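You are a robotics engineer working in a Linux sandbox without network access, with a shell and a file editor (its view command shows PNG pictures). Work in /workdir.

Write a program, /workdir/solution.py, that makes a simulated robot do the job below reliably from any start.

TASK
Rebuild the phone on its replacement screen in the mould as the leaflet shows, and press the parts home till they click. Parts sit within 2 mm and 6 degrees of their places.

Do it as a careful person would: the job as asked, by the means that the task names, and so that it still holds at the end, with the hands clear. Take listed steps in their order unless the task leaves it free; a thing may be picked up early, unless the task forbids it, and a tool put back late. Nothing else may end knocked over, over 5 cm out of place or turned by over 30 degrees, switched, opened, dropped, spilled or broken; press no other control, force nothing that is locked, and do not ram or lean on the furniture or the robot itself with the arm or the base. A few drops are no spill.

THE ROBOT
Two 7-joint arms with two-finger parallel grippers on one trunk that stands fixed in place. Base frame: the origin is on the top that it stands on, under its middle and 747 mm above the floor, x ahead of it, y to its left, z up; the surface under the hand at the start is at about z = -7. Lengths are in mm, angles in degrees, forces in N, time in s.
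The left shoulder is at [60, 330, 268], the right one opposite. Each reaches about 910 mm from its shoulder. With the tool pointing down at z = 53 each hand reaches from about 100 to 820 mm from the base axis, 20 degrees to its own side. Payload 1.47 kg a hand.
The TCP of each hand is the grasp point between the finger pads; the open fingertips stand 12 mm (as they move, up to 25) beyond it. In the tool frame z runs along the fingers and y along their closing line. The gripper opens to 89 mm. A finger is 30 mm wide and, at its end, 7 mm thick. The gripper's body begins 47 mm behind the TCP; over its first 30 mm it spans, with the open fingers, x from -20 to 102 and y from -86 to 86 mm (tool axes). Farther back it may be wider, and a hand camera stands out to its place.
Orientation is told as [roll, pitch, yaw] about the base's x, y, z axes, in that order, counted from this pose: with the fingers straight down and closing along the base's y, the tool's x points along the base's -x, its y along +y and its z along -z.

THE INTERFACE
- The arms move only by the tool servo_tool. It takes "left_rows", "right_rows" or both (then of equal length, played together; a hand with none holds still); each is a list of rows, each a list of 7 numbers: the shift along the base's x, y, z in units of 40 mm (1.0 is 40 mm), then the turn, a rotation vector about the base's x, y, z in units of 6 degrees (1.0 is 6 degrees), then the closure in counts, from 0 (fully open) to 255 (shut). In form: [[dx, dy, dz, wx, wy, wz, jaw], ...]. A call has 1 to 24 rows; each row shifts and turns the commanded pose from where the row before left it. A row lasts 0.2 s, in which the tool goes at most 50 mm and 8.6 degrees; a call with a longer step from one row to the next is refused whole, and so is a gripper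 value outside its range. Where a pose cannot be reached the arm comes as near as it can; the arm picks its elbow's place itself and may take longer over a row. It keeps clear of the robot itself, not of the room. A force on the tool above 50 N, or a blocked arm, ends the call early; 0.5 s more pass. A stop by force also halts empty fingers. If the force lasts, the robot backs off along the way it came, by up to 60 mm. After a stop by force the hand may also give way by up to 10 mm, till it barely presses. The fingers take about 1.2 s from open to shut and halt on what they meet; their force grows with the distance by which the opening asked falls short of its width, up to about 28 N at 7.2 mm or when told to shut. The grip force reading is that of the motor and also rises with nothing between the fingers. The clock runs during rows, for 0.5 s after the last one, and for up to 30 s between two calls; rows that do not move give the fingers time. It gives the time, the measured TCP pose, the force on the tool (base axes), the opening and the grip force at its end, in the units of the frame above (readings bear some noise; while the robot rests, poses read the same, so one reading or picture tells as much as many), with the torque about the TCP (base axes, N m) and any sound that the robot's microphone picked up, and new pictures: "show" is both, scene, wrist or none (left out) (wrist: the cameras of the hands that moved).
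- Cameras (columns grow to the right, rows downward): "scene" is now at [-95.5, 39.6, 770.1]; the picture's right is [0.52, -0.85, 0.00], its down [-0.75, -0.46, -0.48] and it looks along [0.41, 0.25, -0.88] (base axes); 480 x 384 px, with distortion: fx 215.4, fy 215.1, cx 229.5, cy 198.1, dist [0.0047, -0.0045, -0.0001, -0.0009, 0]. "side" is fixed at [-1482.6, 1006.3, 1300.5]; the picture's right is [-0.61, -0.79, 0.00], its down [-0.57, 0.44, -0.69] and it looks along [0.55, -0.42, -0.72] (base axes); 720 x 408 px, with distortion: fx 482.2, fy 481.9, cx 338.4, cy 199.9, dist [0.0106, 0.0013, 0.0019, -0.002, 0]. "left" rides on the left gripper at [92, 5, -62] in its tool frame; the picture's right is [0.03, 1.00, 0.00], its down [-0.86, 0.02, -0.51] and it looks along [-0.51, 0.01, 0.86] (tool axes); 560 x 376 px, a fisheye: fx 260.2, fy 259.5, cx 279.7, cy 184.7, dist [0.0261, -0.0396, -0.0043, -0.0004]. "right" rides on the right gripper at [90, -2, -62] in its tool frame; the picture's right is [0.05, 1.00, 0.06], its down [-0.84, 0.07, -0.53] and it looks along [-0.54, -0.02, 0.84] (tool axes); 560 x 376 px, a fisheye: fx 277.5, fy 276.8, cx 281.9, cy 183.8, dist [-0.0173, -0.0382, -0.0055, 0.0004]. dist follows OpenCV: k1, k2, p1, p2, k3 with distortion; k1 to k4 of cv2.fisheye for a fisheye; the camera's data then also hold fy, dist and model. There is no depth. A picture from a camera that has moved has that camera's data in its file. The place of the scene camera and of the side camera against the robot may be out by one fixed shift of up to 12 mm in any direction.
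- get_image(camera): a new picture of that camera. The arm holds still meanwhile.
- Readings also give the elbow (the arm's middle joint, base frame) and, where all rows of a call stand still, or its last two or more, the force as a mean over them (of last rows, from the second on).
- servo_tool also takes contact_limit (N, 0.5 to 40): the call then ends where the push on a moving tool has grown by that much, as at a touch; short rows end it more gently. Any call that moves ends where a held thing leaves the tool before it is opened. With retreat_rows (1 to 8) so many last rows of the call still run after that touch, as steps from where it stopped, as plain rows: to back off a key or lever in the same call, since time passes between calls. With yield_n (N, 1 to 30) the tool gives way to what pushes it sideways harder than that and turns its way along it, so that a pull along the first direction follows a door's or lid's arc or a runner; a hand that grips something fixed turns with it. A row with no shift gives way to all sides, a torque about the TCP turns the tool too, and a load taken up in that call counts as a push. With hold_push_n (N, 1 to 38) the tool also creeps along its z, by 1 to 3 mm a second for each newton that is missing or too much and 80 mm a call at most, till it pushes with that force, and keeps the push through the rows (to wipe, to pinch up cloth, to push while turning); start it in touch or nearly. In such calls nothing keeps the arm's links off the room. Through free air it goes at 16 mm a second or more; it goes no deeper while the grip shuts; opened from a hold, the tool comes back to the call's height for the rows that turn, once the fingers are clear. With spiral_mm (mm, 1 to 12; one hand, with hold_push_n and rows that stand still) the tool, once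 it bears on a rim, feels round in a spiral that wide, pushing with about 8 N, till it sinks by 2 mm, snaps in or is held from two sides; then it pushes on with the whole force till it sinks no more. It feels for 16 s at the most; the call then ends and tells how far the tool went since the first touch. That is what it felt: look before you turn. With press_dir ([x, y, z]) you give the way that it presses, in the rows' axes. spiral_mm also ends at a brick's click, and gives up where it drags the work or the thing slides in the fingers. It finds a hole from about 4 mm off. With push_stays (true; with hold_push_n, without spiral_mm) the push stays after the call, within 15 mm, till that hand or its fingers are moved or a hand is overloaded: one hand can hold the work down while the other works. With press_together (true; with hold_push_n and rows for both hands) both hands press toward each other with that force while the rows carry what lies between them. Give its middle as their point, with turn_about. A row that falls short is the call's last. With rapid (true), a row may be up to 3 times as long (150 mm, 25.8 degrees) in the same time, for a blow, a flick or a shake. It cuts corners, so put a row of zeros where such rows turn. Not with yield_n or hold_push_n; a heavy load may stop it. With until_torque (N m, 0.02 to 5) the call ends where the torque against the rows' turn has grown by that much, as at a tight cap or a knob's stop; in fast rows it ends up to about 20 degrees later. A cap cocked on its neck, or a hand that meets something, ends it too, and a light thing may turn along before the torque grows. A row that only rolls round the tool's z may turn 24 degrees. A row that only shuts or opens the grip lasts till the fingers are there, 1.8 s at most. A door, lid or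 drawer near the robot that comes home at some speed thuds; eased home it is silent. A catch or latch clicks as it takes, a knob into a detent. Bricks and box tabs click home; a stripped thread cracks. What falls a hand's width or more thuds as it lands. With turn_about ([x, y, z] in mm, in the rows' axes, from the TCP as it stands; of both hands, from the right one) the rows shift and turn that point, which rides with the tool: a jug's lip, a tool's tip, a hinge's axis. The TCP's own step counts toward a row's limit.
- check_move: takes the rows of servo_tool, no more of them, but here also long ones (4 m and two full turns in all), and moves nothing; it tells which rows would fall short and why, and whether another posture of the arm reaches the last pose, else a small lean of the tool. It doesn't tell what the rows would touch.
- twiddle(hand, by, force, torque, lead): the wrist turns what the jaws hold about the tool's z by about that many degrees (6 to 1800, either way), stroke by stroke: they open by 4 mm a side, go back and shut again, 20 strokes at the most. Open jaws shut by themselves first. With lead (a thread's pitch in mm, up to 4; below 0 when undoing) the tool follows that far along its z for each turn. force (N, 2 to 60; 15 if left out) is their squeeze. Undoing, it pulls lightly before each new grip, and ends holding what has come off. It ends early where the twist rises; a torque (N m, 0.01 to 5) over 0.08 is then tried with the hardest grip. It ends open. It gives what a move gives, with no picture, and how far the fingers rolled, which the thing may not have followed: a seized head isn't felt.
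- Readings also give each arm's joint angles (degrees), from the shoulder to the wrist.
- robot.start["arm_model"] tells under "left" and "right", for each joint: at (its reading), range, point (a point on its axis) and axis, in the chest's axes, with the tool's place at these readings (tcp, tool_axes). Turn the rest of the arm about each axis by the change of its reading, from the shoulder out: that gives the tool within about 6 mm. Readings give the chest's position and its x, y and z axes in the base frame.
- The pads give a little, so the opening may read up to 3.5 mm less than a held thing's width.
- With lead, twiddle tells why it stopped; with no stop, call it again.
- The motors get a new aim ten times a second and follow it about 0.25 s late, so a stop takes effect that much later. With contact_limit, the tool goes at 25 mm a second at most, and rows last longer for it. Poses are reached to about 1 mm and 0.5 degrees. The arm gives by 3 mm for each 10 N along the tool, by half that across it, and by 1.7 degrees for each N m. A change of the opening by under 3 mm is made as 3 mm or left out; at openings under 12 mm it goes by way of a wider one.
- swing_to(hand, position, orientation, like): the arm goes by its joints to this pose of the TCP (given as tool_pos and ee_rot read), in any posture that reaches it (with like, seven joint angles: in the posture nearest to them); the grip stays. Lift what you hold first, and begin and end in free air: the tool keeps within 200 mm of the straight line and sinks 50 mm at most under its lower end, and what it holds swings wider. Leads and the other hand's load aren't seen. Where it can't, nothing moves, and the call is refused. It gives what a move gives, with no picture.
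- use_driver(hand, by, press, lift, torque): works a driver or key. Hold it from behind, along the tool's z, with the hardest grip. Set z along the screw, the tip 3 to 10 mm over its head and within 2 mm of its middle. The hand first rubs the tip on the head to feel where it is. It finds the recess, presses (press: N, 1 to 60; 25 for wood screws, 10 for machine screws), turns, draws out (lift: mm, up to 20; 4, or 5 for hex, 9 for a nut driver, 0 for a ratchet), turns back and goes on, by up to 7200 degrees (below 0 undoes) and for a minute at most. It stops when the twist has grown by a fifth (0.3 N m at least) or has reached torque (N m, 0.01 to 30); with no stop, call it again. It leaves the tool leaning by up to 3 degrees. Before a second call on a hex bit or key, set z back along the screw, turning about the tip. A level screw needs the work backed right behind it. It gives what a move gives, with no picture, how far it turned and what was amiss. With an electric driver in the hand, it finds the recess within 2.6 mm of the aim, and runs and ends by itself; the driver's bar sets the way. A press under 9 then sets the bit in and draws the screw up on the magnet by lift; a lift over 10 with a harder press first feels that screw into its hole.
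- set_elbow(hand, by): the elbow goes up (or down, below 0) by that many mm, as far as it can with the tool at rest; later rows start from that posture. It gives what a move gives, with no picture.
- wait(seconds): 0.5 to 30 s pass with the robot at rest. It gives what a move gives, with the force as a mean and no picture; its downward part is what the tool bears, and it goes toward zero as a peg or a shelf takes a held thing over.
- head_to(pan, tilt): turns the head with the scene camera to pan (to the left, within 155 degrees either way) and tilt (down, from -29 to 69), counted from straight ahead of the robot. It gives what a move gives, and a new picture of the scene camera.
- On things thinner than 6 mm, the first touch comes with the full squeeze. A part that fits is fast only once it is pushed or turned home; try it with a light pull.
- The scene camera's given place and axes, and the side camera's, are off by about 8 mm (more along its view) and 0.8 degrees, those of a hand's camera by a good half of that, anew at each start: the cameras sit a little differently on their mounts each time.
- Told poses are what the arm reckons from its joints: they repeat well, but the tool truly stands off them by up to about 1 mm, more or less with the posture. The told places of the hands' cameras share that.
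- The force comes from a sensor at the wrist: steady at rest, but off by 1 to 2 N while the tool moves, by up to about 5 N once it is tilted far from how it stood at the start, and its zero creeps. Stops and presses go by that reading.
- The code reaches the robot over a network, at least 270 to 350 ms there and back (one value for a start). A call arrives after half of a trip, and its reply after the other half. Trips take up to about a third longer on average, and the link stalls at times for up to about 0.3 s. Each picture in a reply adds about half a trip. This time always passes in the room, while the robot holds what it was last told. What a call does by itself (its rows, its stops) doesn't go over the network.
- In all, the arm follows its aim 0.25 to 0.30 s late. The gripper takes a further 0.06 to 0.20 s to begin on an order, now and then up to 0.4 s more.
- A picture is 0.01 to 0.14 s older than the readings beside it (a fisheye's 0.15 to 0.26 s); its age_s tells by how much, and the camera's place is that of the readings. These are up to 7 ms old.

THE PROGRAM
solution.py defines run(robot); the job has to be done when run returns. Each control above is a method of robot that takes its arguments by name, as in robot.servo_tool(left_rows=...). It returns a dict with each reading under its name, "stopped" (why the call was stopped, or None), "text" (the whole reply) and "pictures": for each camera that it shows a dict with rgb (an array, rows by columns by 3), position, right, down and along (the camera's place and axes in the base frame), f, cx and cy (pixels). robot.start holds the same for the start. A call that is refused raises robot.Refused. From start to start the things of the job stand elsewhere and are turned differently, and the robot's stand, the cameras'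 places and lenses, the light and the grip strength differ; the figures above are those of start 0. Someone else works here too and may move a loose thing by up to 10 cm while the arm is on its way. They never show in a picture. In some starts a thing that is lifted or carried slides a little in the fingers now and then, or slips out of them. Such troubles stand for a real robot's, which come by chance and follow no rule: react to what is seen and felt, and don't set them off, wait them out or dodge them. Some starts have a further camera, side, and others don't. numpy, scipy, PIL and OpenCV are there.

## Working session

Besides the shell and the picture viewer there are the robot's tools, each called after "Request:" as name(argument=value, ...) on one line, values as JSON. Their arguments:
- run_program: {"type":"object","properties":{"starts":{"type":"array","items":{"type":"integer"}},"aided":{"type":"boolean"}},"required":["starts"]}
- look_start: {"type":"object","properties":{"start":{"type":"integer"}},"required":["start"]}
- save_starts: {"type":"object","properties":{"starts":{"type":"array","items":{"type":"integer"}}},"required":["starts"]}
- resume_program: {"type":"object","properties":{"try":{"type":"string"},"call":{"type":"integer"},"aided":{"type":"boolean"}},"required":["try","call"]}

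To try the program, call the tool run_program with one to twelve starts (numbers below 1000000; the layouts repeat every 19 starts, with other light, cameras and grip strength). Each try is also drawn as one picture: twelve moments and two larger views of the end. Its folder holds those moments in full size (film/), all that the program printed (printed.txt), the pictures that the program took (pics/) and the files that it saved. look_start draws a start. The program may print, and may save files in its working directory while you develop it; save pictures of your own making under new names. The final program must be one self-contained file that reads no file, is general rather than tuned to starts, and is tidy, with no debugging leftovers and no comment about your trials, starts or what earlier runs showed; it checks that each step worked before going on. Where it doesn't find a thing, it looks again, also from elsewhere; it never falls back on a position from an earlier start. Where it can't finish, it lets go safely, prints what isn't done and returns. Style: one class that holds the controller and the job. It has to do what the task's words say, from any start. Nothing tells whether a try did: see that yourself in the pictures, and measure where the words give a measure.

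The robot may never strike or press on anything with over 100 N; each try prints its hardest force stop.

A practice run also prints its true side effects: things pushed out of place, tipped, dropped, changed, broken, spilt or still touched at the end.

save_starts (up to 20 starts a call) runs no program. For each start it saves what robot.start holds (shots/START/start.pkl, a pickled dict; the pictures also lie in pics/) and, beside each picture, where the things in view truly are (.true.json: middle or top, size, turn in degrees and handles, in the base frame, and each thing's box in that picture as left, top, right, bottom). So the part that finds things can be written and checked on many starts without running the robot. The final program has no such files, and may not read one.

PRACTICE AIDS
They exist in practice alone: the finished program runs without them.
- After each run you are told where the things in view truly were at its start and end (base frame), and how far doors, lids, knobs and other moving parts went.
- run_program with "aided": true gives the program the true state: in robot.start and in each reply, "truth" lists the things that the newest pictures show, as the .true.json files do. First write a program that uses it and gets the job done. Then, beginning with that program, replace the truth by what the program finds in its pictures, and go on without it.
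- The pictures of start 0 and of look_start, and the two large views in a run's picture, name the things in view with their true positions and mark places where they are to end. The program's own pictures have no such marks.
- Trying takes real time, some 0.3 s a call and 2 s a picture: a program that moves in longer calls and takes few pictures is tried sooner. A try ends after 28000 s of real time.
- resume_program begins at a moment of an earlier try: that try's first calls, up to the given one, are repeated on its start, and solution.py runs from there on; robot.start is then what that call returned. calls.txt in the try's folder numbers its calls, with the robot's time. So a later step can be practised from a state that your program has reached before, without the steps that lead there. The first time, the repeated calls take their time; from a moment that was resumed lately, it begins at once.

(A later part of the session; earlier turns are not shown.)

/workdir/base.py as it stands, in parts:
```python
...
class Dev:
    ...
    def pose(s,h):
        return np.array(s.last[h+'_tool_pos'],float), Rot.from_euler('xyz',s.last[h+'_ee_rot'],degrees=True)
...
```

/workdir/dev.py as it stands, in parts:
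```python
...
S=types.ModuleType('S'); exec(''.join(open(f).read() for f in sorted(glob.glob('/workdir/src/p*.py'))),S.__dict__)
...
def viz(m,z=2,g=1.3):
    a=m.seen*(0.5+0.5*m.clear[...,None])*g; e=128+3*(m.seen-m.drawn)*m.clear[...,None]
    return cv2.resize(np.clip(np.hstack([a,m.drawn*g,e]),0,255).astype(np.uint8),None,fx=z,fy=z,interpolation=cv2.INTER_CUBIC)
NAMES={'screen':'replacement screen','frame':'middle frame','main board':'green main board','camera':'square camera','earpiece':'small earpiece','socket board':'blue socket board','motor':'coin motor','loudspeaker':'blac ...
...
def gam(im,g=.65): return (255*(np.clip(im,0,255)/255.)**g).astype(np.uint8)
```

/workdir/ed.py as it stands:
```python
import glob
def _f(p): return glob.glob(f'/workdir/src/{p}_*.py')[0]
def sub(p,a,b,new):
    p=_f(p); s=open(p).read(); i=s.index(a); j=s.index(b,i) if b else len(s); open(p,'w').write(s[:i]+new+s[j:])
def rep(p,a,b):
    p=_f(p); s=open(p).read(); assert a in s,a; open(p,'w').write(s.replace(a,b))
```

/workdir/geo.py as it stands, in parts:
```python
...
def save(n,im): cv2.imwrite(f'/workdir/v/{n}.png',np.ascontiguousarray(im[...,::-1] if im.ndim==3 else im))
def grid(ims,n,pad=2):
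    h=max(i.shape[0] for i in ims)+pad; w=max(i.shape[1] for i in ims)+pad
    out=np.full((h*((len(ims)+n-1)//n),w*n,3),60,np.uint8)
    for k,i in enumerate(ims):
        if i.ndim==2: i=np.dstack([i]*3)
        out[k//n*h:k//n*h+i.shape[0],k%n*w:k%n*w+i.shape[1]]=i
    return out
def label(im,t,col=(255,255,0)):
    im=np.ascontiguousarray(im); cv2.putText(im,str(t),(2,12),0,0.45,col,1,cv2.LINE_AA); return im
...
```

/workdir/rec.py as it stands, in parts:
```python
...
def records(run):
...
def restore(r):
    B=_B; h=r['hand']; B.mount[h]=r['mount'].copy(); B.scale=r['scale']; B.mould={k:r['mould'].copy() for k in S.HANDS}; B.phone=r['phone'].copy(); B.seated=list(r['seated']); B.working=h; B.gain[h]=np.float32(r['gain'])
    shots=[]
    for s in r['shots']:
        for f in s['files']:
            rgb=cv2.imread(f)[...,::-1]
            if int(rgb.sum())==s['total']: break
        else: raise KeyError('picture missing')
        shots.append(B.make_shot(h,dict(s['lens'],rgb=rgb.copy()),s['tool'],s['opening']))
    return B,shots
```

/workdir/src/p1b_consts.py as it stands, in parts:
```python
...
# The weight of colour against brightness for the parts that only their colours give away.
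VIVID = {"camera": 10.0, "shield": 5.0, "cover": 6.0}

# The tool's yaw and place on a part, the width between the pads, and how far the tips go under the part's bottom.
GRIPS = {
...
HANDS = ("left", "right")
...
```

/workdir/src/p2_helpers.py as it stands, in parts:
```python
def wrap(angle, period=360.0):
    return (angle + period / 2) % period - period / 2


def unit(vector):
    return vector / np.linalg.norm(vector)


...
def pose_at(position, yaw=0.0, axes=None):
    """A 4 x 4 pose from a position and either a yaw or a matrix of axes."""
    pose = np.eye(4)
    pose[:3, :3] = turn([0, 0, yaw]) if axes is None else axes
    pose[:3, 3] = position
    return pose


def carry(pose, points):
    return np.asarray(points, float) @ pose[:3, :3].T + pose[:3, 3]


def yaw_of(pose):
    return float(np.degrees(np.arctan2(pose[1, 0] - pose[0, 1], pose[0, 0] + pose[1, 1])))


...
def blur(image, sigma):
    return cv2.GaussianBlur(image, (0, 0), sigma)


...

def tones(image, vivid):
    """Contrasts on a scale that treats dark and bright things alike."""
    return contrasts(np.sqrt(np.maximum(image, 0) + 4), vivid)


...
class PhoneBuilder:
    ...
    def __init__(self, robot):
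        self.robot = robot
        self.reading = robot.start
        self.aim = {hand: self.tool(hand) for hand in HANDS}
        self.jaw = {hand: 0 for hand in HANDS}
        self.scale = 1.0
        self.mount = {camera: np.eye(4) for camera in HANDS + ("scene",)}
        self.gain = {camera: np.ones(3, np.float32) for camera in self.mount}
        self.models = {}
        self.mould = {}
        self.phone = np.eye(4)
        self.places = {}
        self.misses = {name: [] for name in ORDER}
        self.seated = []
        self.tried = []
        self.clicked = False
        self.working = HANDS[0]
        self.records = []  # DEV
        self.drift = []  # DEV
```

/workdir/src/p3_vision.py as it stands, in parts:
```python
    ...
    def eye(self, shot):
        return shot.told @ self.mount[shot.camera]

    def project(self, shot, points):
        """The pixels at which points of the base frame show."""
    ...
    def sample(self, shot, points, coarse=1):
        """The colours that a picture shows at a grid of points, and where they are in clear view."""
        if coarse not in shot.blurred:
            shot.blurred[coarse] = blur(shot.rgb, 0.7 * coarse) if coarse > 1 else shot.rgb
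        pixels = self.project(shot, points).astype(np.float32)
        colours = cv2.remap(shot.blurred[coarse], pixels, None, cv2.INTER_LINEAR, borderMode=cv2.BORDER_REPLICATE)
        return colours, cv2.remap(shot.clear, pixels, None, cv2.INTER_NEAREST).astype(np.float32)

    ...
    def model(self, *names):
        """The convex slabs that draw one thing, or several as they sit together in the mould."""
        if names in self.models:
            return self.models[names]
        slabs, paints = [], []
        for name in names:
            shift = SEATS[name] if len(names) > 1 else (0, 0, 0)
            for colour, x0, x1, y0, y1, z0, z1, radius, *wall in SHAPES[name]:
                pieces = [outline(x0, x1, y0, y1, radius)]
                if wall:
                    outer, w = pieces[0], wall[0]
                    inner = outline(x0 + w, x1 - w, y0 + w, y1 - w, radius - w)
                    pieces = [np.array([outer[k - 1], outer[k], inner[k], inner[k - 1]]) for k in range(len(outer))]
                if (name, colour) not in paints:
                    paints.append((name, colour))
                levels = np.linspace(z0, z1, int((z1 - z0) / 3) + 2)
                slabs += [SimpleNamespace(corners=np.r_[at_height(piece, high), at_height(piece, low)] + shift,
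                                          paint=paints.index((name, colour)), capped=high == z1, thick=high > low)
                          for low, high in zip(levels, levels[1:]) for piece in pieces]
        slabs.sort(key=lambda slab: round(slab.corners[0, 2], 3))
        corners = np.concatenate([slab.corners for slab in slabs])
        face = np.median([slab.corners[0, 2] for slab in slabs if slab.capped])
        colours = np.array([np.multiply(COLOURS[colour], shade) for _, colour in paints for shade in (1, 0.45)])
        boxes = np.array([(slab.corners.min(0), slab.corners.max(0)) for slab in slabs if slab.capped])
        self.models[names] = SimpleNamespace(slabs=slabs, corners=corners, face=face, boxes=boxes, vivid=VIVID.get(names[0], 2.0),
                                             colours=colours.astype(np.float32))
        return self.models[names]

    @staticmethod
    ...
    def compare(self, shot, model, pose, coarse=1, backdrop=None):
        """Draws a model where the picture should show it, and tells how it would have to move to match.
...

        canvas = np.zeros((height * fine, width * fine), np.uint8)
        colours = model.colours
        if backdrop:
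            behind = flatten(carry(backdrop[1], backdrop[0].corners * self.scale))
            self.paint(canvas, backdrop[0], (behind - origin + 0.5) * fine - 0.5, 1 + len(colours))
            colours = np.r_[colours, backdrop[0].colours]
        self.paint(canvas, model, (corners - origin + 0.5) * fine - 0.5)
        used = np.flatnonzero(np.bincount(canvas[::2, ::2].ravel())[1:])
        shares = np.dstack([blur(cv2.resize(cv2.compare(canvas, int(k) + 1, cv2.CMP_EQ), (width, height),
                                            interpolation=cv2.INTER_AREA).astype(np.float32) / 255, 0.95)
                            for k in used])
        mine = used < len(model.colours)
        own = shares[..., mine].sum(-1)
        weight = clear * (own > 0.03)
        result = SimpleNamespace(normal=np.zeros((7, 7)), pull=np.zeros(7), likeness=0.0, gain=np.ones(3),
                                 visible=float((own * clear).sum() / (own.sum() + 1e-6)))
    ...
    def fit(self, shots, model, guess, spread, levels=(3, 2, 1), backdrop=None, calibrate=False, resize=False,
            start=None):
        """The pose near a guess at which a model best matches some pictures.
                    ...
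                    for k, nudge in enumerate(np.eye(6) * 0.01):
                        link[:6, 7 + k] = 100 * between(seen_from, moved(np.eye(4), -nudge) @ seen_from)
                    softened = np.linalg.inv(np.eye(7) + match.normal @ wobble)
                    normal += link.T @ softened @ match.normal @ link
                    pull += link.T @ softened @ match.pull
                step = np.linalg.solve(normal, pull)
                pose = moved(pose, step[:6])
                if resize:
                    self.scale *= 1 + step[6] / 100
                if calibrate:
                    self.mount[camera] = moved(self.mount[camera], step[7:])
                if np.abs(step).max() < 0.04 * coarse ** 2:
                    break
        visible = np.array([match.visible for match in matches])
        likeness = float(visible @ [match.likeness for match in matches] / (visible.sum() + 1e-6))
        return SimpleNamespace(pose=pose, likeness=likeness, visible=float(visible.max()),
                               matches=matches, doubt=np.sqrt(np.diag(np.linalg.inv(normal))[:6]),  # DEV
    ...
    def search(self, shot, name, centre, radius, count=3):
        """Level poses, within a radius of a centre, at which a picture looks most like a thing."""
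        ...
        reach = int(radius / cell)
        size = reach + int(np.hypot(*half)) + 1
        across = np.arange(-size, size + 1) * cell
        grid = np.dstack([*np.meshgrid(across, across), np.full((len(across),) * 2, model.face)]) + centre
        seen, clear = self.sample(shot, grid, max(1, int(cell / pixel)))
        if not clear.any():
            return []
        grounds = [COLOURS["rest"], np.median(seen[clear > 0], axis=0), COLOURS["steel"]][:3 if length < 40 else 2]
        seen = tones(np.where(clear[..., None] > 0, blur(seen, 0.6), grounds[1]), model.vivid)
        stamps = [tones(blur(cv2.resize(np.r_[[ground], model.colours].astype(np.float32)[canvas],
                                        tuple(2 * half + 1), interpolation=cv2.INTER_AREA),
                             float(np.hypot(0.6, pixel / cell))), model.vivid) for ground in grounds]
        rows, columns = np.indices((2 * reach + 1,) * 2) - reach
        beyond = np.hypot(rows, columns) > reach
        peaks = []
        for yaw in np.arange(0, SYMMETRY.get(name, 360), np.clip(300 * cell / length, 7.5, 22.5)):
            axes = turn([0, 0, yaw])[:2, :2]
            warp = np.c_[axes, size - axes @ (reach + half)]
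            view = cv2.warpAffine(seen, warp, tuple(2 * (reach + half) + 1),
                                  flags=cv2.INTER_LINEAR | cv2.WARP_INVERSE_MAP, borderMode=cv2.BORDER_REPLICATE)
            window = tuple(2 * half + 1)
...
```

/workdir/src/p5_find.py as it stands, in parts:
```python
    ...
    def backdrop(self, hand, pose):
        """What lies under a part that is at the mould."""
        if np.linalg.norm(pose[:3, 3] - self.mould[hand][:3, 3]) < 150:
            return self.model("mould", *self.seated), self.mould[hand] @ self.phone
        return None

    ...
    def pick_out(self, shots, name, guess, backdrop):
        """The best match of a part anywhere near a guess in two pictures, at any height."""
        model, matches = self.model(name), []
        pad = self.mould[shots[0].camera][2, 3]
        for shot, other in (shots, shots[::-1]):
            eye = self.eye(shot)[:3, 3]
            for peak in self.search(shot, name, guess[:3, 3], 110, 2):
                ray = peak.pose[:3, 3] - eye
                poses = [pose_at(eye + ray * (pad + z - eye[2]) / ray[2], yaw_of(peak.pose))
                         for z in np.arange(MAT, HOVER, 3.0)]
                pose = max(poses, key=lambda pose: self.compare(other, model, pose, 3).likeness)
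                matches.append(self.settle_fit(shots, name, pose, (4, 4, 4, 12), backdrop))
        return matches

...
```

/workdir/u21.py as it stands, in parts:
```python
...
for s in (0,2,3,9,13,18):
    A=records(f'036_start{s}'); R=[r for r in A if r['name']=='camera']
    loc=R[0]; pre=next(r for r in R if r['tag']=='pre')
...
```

View /workdir/v/a.png

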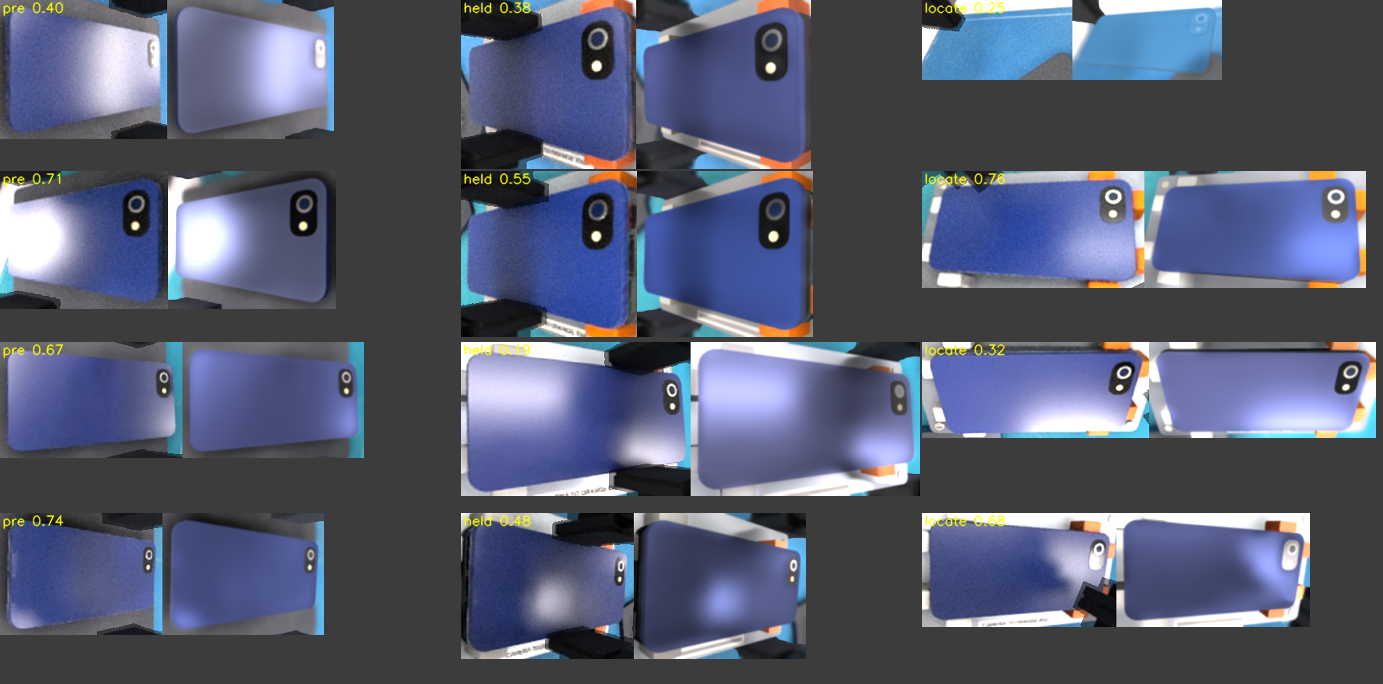

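```bash
cd /workdir && cp -r src src_ctx4 && python3 - <<'E'
from ed import *
rep('p2','def tones(image, vivid):','''def matte(image, level):
    """Colours less the white that they hold beyond a level, as glare does."""
    return image - np.maximum(np.min(image, axis=-1, keepdims=True) - level, 0)


def tones(image, vivid):''')
rep('p1b','# The tool\'s yaw and place on a part','''# The level beyond which white is glare on a glossy part.
GLOSSY = {"cover": 44}

# The tool's yaw and place on a part''')
rep('p1b','"cover": 6.0}\n\n','"cover": 6.0}\n')
sub('p3','        self.models[names] = SimpleNamespace(','        return self.models[names]\n\n    @static','''        self.models[names] = SimpleNamespace(slabs=slabs, corners=corners, face=face, boxes=boxes,
                                             colours=colours.astype(np.float32), vivid=VIVID.get(names[0], 2.0),
                                             glare=GLOSSY.get(names[0], 999))
''')
rep('p3','''        used = np.flatnonzero(''','''        seen, colours = matte(seen, model.glare), matte(colours, model.glare)
        used = np.flatnonzero(''')
sub('p3','        seen = tones(np.where(clear','        rows, columns = np.indices((2 * reach','''        seen = tones(matte(np.where(clear[..., None] > 0, blur(seen, 0.6), grounds[1]), model.glare), model.vivid)
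        palettes = [matte(np.r_[[ground], model.colours].astype(np.float32), model.glare) for ground in grounds]
        stamps = [tones(blur(cv2.resize(palette[canvas], tuple(2 * half + 1), interpolation=cv2.INTER_AREA),
                             float(np.hypot(0.6, pixel / cell))), model.vivid) for palette in palettes]
''')
# scale per hand
rep('p2','        self.scale = 1.0\n','        self.scales = {hand: 1.0 for hand in HANDS}\n')
rep('p2','        self.drift = []  # DEV\n','''        self.drift = []  # DEV

    @property
    def scale(self):
        """The size of the phone against its drawing, as the working hand measures it."""
        return self.scales[self.working]
''')
rep('p3','self.scale *= 1 + step[6] / 100','self.scales[camera] *= 1 + step[6] / 100')
s=open('rec.py').read().replace("B.scale=r['scale']","B.scales={k:r['scale'] for k in S.HANDS}"); open('rec.py','w').write(s)
E
cat > u22.py <<'E'
from rec import *
n='cover'
for cap,viv in ((999,6),(44,6),(44,2),(55,3)):
  S.GLOSSY[n]=cap; S.VIVID[n]=viv; print('cap',cap,viv); out={}
  for s in (0,2,3,9,13,18):
    A=records(f'036_start{s}'); cnt=0
    for i,r in enumerate(A):
        t=[t for t in r['truth'] or [] if t['name']==NAMES[n]]
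        if r['name']==n and t and np.linalg.norm(r['pose'][:2,3]-t[0]['centre'][:2])<4:
            cnt+=1
            if cnt>6: continue
            B,shots=restore(r); B.models.pop((n,),None); B.phone=np.eye(4); P=r['pose']
            m=B.fit(shots,B.model(n),P,(1,1,1,1,1,1),(2,1),B.backdrop(r['hand'],P)); out.setdefault(r['tag']+('M' if r['tag']=='locate' and B.backdrop(r['hand'],P) else ''),[]).append(round(m.likeness,2))
        if r['tag']=='survey' and (i<6 or len(r['seated'])==10):
            B,(sh,)=restore(r); B.models.pop((n,),None); tr=0
            for p in B.search(sh,n,r['centre'],170):
                if t and np.linalg.norm(p.pose[:2,3]-t[0]['centre'][:2])<25: tr=max(tr,p.score*(1 if abs(S.wrap(S.yaw_of(p.pose)-t[0]['yaw']))<30 else .999))
                elif not t or np.linalg.norm(p.pose[:2,3]-t[0]['centre'][:2])>90: out.setdefault('false',[]).append(round(p.score,2))
            if t and np.linalg.norm(r['centre'][:2]-t[0]['centre'][:2])<130: out.setdefault('true',[]).append(round(tr,2))
  for k,v in out.items(): print('  ',k,str(sorted(v)[-8:] if k=='false' else sorted(v)).replace('0.','.').replace(',',''))
E
time python3 u22.py
```

```text
cap 999 6
   false [.43 .43 .43 .43 .44 .44 .44 .44]
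   true [0 0 0 .42 .49 .53 .55 .55 .56 .56 .56 .56 .56 .56 .6 .6 .6 .6 .6 .6 .65 .66 .67 .72 .72 .72 .73 .73 .73 .74 .75 .78 .79 .81 .88 .88]
   locate [.6 .65 .66 .69 .74 .75 .78 .82]
   pre [.45 .52 .65 .67 .73 .76 .77 .78]
   held [.43 .44 .59 .64 .68 .7]
   locateM [.52 .63 .68 .68 .69 .7 .71 .72 .74 .74 .75 .76]
cap 44 6
   true [0 0 0 .43 .58 .59 .6 .61 .62 .62 .62 .62 .62 .63 .63 .63 .65 .65 .66 .66 .66 .7 .71 .71 .73 .73 .74 .74 .74 .81 .83 .84 .85 .87 .91 .92]
   false [.42 .42 .44 .44 .44 .45 .46 .47]
   locate [.67 .67 .69 .76 .77 .78 .78 .81]
   pre [.49 .55 .73 .76 .76 .77 .77 .77]
   held [.42 .49 .55 .63 .66 .69]
   locateM [.5 .63 .65 .67 .69 .71 .71 .73 .73 .75 .76 .77]
cap 44 2
   false [.42 .42 .43 .43 .43 .45 .46 .46]
   true [0 0 0 .42 .56 .58 .58 .6 .6 .6 .6 .6 .61 .61 .61 .61 .63 .64 .64 .64 .64 .69 .7 .7 .71 .72 .73 .73 .74 .79 .81 .84 .84 .86 .9 .92]
   locate [.65 .65 .67 .71 .75 .75 .76 .77]
   pre [.48 .53 .69 .71 .71 .73 .74 .75]
   held [.21 .53 .55 .59 .66 .66]
   locateM [.49 .58 .61 .61 .65 .67 .68 .7 .71 .71 .71 .71]
cap 55 3
   false [.44 .44 .45 .45 .45 .46 .46 .47]
   true [0 0 0 .43 .56 .58 .58 .59 .6 .6 .6 .6 .61 .61 .61 .62 .65 .65 .65 .65 .65 .7 .71 .71 .73 .73 .74 .74 .75 .76 .78 .82 .84 .86 .89 .92]
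   locate [.64 .65 .66 .73 .76 .76 .76 .79]
   pre [.53 .54 .7 .71 .72 .73 .74 .76]
   held [.3 .52 .55 .6 .65 .68]
   locateM [.48 .59 .64 .65 .68 .68 .7 .7 .7 .71 .73 .75]
real	5m1.405s
user	5m22.834s
sys	0m0.449s
```

```bash
cd /workdir && cat > u23.py <<'E'
from rec import *
n=sys.argv[1]; z=float(sys.argv[2]); ims=[]
for a in sys.argv[3:]:
    run,i=a.split('#'); r=records(run)[int(i)]; B,shots=restore(r); B.phone=np.eye(4) if n=='cover' else B.phone; P=r['pose']
    m=B.fit(shots,B.model(n),P,(1,1,1,1,1,1),(2,1),B.backdrop(r['hand'],P)); x=min(m.matches,key=lambda x:x.likeness)
    ims.append(label(viz(x,z,2),'%s %.2f'%(r['tag'],x.likeness))); print(a,x.gain,x.fitted[1][0])
save('a',grid(ims,1))
E
python3 rv.py 036_start2 cover | head -9 | cut -c1-130; python3 u23.py cover 1.5 036_start2#111 036_start2#118 036_start0#59 036_start3#72
```

```text
110 locate cover r [ 316.9 -525.2    7.     0.    -0.  -174.8] 0.64 ([317.0, -525.0, 9.0], 7.0, -176.0, 0)
111 pre cover r [ 316.6 -525.3    7.     0.    -0.  -174.9] 0.4 ([317.0, -525.0, 9.0], 7.0, -176.0, 0)
112 locate cover r [ 397.4 -303.4    3.7   -4.2   -6.5   99.1] 0.38 ([316.0, -451.0, 9.0], 2.0, -166.0, 9)
115 locate cover r [ 316.  -450.8    6.6   -8.1    0.9 -165.2] 0.68 ([316.0, -451.0, 9.0], 2.0, -166.0, 9)
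116 pre cover r [ 315.7 -450.5    6.7   -8.1    0.8 -165.4] 0.74 ([316.0, -451.0, 9.0], 2.0, -166.0, 9)
117 held cover r [ 276.  -145.    29.    -0.1    0.1  -88.2] 0.62 ([276.0, -145.0, 32.0], 29.0, -89.0, 1)
118 locate cover r [ 276.7 -143.9   23.5    0.9   -0.4  -88.2] 0.51 ([277.0, -144.0, 27.0], 24.0, -89.0, 0)
135 locate cover r [ 276.4 -144.3   23.6    0.8    0.   -87.8] 0.35 ([277.0, -144.0, 27.0], 24.0, -89.0, 0)
152 locate cover r [ 225.  -437.4    3.3    0.    -0.   -88.7] 0.16 ([277.0, -144.0, 27.0], 24.0, -89.0, 0)
036_start2#111 [1.02 0.91 0.8 ] [44.35 45.82 68.6 ]
036_start2#118 [0.92 0.88 0.8 ] [42.82 44.38 67.97]
036_start0#59 [0.8  0.76 0.68] [33.68 36.86 57.98]
036_start3#72 [0.78 0.79 0.67] [33.46 38.69 57.07]
```

View /workdir/v/a.png

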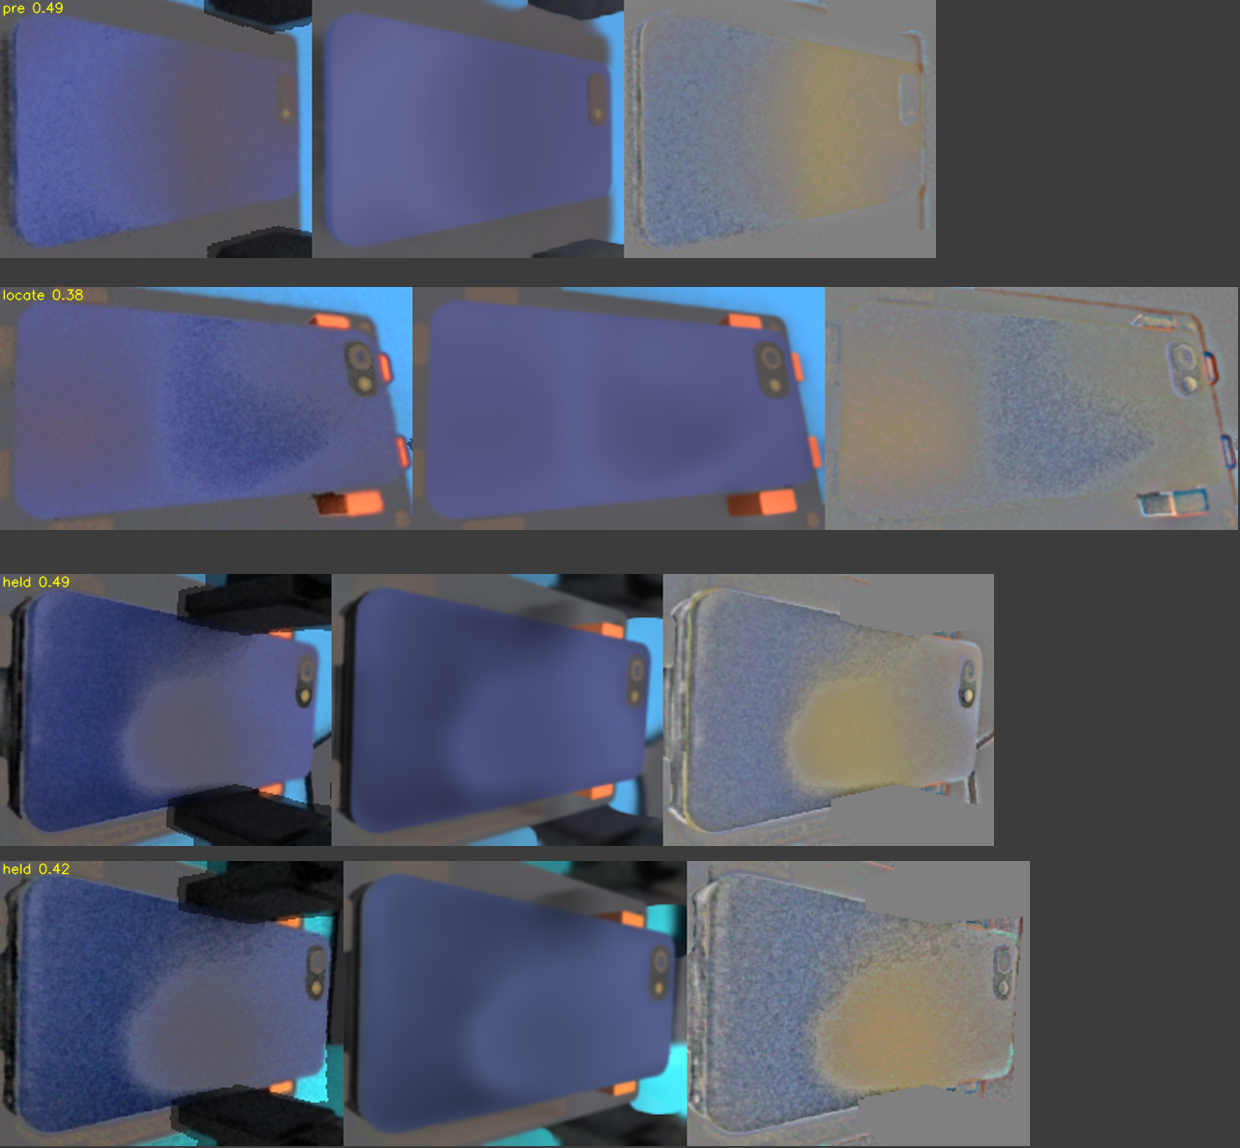

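```bash
cd /workdir && cat > u22.py <<'E'
from rec import *
n='cover'; D=[]
for s in (0,2,3,9,13,18):
    A=records(f'036_start{s}'); cnt=0
    for i,r in enumerate(A):
        t=[t for t in r['truth'] or [] if t['name']==NAMES[n]]
        if r['name']==n:
            ok=bool(t and np.linalg.norm(r['pose'][:2,3]-t[0]['centre'][:2])<4); cnt+=ok
            if ok and cnt>6: continue
            D.append((r,restore(r)[1],ok))
B=restore(D[0][0])[0]; m0=S.matte
def lin(im,l): return np.sqrt(m0(np.maximum(im,0)**2,l*l)).astype(np.float32)
for cap,viv,f in ((999,6,m0),(999,3,m0),(44,6,m0),(50,6,lin)):
  for co in (2,3):
    S.GLOSSY[n]=cap; S.VIVID[n]=viv; S.matte=f; out={}; B.models.pop((n,),None)
    for r,shots,ok in D:
        h=r['hand']; B.mount[h]=r['mount']; B.scales={k:r['scale'] for k in S.HANDS}; B.mould={k:r['mould'] for k in S.HANDS}; B.phone=np.eye(4); P=r['pose']
        for tag,Q in ((r['tag'][:4]+('M' if r['tag']=='locate' and B.backdrop(h,P) else '') if ok else 'false',P),('flip',P@S.pose_at((0,0,0),180))):
            out.setdefault(tag,[]).append(np.mean([B.compare(s,B.model(n),Q,co,B.backdrop(h,P)).likeness for s in shots]))
    print(cap,viv,f is lin,co,' '.join('%s %.2f/%.2f/%.2f'%(k,min(v),np.median(v),max(v)) for k,v in out.items()).replace('0.','.'))
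E
time python3 u22.py
```

```text
999 6 False 2 loca .70/.83/.90 flip .21/.46/.70 pre .49/.81/.89 held .52/.74/.83 locaM .66/.81/.87 false .20/.38/.51
999 6 False 3 loca .67/.83/.89 flip .22/.47/.64 pre .53/.79/.90 held .56/.75/.85 locaM .68/.81/.86 false .23/.45/.59
999 3 False 2 loca .69/.83/.87 flip .19/.37/.64 pre .49/.77/.89 held .59/.72/.79 locaM .66/.78/.84 false .21/.38/.51
999 3 False 3 loca .64/.80/.85 flip .21/.45/.61 pre .51/.74/.89 held .61/.69/.81 locaM .66/.77/.83 false .24/.42/.59
44 6 False 2 loca .76/.85/.91 flip .13/.48/.68 pre .65/.85/.89 held .46/.77/.84 locaM .70/.83/.87 false .16/.28/.53
44 6 False 3 loca .71/.85/.92 flip .11/.47/.62 pre .68/.87/.91 held .48/.80/.86 locaM .74/.83/.86 false .19/.37/.62
50 6 True 2 loca .79/.86/.92 flip .07/.42/.61 pre .75/.87/.92 held .42/.73/.84 locaM .67/.79/.83 false .21/.33/.53
50 6 True 3 loca .75/.87/.93 flip .05/.40/.59 pre .76/.87/.94 held .41/.77/.86 locaM .70/.80/.85 false .25/.41/.61
real	0m11.982s
user	0m12.104s
sys	0m0.568s
```

```bash
cd /workdir && python3 - <<'E'
from ed import *
rep('p1b','''# The level beyond which white is glare on a glossy part.
GLOSSY = {"cover": 44}
''','''# The level beyond which white is glare on a plain, glossy part.
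GLOSSY = {"cover": 44}
''')
rep('p3','glare=GLOSSY.get(names[0], 999))','glare=GLOSSY.get(names[0], 999), finest=1 + (names[0] in GLOSSY))')
rep('p3','''        eye = self.eye(shot)[:3, 3]
        along = unit(''','''        eye, coarse = self.eye(shot)[:3, 3], max(coarse, model.finest)
        along = unit(''')
E
cat > u24.py <<'E'
from rec import *
A=records('036_start2'); ims=[]; n='shield'; P=S.pose_at((273,-49,-4),-89)
for i in (81,82,88,89):
    r=A[i]; B,shots=restore(r); c=r.get('centre',r.get('guess',P)[:3,3])
    for s in shots:
        m=B.fit([s],B.model(n),P,(2,2,.01,.01,.01,3),(2,1),B.backdrop(r['hand'],P))
        print(i,round(m.likeness,2),round(m.visible,2),[(round(p.score,2),*p.pose[:2,3].round().tolist()) for p in B.search(s,n,c,170 if i>81 else 110,5)])
        q=B.project(s,P[:3,3]).round().astype(int); h=70; ims.append(cv2.resize(np.pad(gam(s.rgb*(.5+.5*s.clear[...,None])),((h,h),(h,h),(0,0)))[q[1]:q[1]+2*h,q[0]:q[0]+2*h],None,fx=1.6,fy=1.6))
save('a',grid(ims,5))
E
python3 u24.py
```

```text
81 0.74 1.0 [(0.69, 261.0, -129.0), (0.66, 282.0, -149.0), (0.64, 281.0, -109.0), (0.61, 303.0, -129.0), (0.59, 235.0, -91.0)]
81 0.75 1.0 [(0.7, 269.0, -115.0), (0.67, 270.0, -156.0), (0.65, 197.0, -96.0), (0.63, 291.0, -134.0), (0.62, 281.0, -55.0)]
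82 0.77 1.0 [(0.7, 272.0, -151.0), (0.7, 271.0, -113.0), (0.69, 175.0, 4.0), (0.69, 151.0, 28.0), (0.69, 252.0, -131.0)]
88 0.91 1.0 [(0.8, 242.0, 145.0), (0.74, 166.0, 89.0), (0.73, 184.0, 70.0), (0.71, 163.0, 123.0), (0.71, 150.0, 110.0)]
89 0.92 1.0 [(0.84, 244.0, 144.0), (0.71, 281.0, -51.0), (0.71, 178.0, 8.0), (0.7, 184.0, 70.0), (0.69, 270.0, -116.0)]
```

View /workdir/v/a.png

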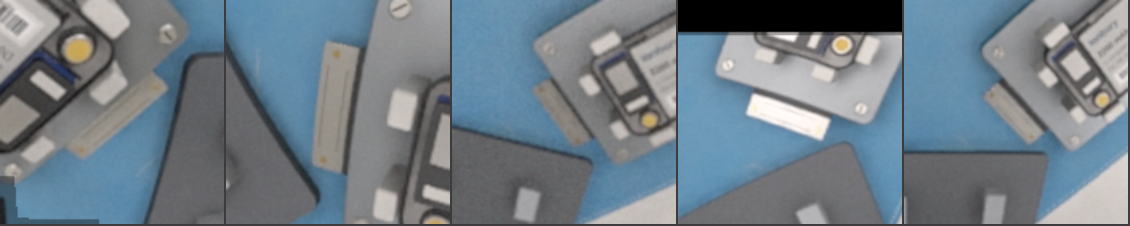

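```bash
cd /workdir
cat > u25.py <<'E'
from rec import *
for s in (0,2,3,9,13,18):
    A=records(f'036_start{s}'); first={}; T={}; ped=[]; tray=[]; mat=[]
    for r in A:
        for t in r['truth'] or []: T.setdefault(t['name'],t)
    t=T['component rest']; F=S.pose_at((*t['centre'][:2],t['foot_top_z'][0]+6.5),t['yaw']); a,b=np.array(t['size'][:2])/2
    for r in A:
        if r['tag']!='locate' or r['name'] in first or r['name'] in('screen','frame','cover'): continue
        first[r['name']]=r['pose']; B,shots=restore(r)
        def col(pts,acc):
            pts=np.array([p for p in pts if np.linalg.norm(p[:2]-r['pose'][:2,3])<95]).reshape(1,-1,3)
            if pts.size:
                for sh in shots:
                    c,ok=B.sample(sh,pts,2); acc+=list(c[0][ok[0]>0])
        col([S.carry(P,B.model(n).boxes[0].mean(0)*(1,1,0)) for n,P in first.items() if n in r['seated'] and n not in('camera','earpiece','motor')],ped)
        col(S.carry(F,[(x,0,0) for x in np.linspace(-a+10,a-10,12)]),tray)
    B,shots=restore(A[0]); 
    for sh in shots:
        c,ok=B.sample(sh,S.carry(A[0]['mould'],[(95,0,-21),(-95,0,-21),(0,60,-21)])[None],2); mat+=list(c[0][ok[0]>0])
    f=lambda v:'%s ptp %.0f'%(np.percentile(np.mean(v,1),[0,5,50,95,100]).round(),np.percentile(np.ptp(v,axis=1),95))
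    print(s,'tray',f(tray),'ped',f(ped),'mat',np.median(mat,0).round())
E
python3 u25.py
```

```text
0 tray [46. 50. 59. 68. 73.] ptp 4 ped [100. 105. 121. 136. 140.] ptp 5 mat [44. 81. 98.]
2 tray [47. 51. 66. 79. 84.] ptp 3 ped [110. 116. 148. 156. 158.] ptp 5 mat [ 53.  91. 124.]
3 tray [36. 41. 52. 60. 61.] ptp 5 ped [ 94.  96. 105. 110. 110.] ptp 5 mat [36. 93. 97.]
9 tray [40. 43. 53. 68. 76.] ptp 4 ped [ 76.  82.  98. 115. 115.] ptp 4 mat [ 45.  95. 104.]
13 tray [51. 56. 66. 76. 79.] ptp 5 ped [112. 115. 135. 150. 154.] ptp 6 mat [ 41.  88. 104.]
18 tray [34. 37. 46. 55. 59.] ptp 4 ped [ 75.  82.  96. 104. 104.] ptp 5 mat [ 36. 109. 132.]
```

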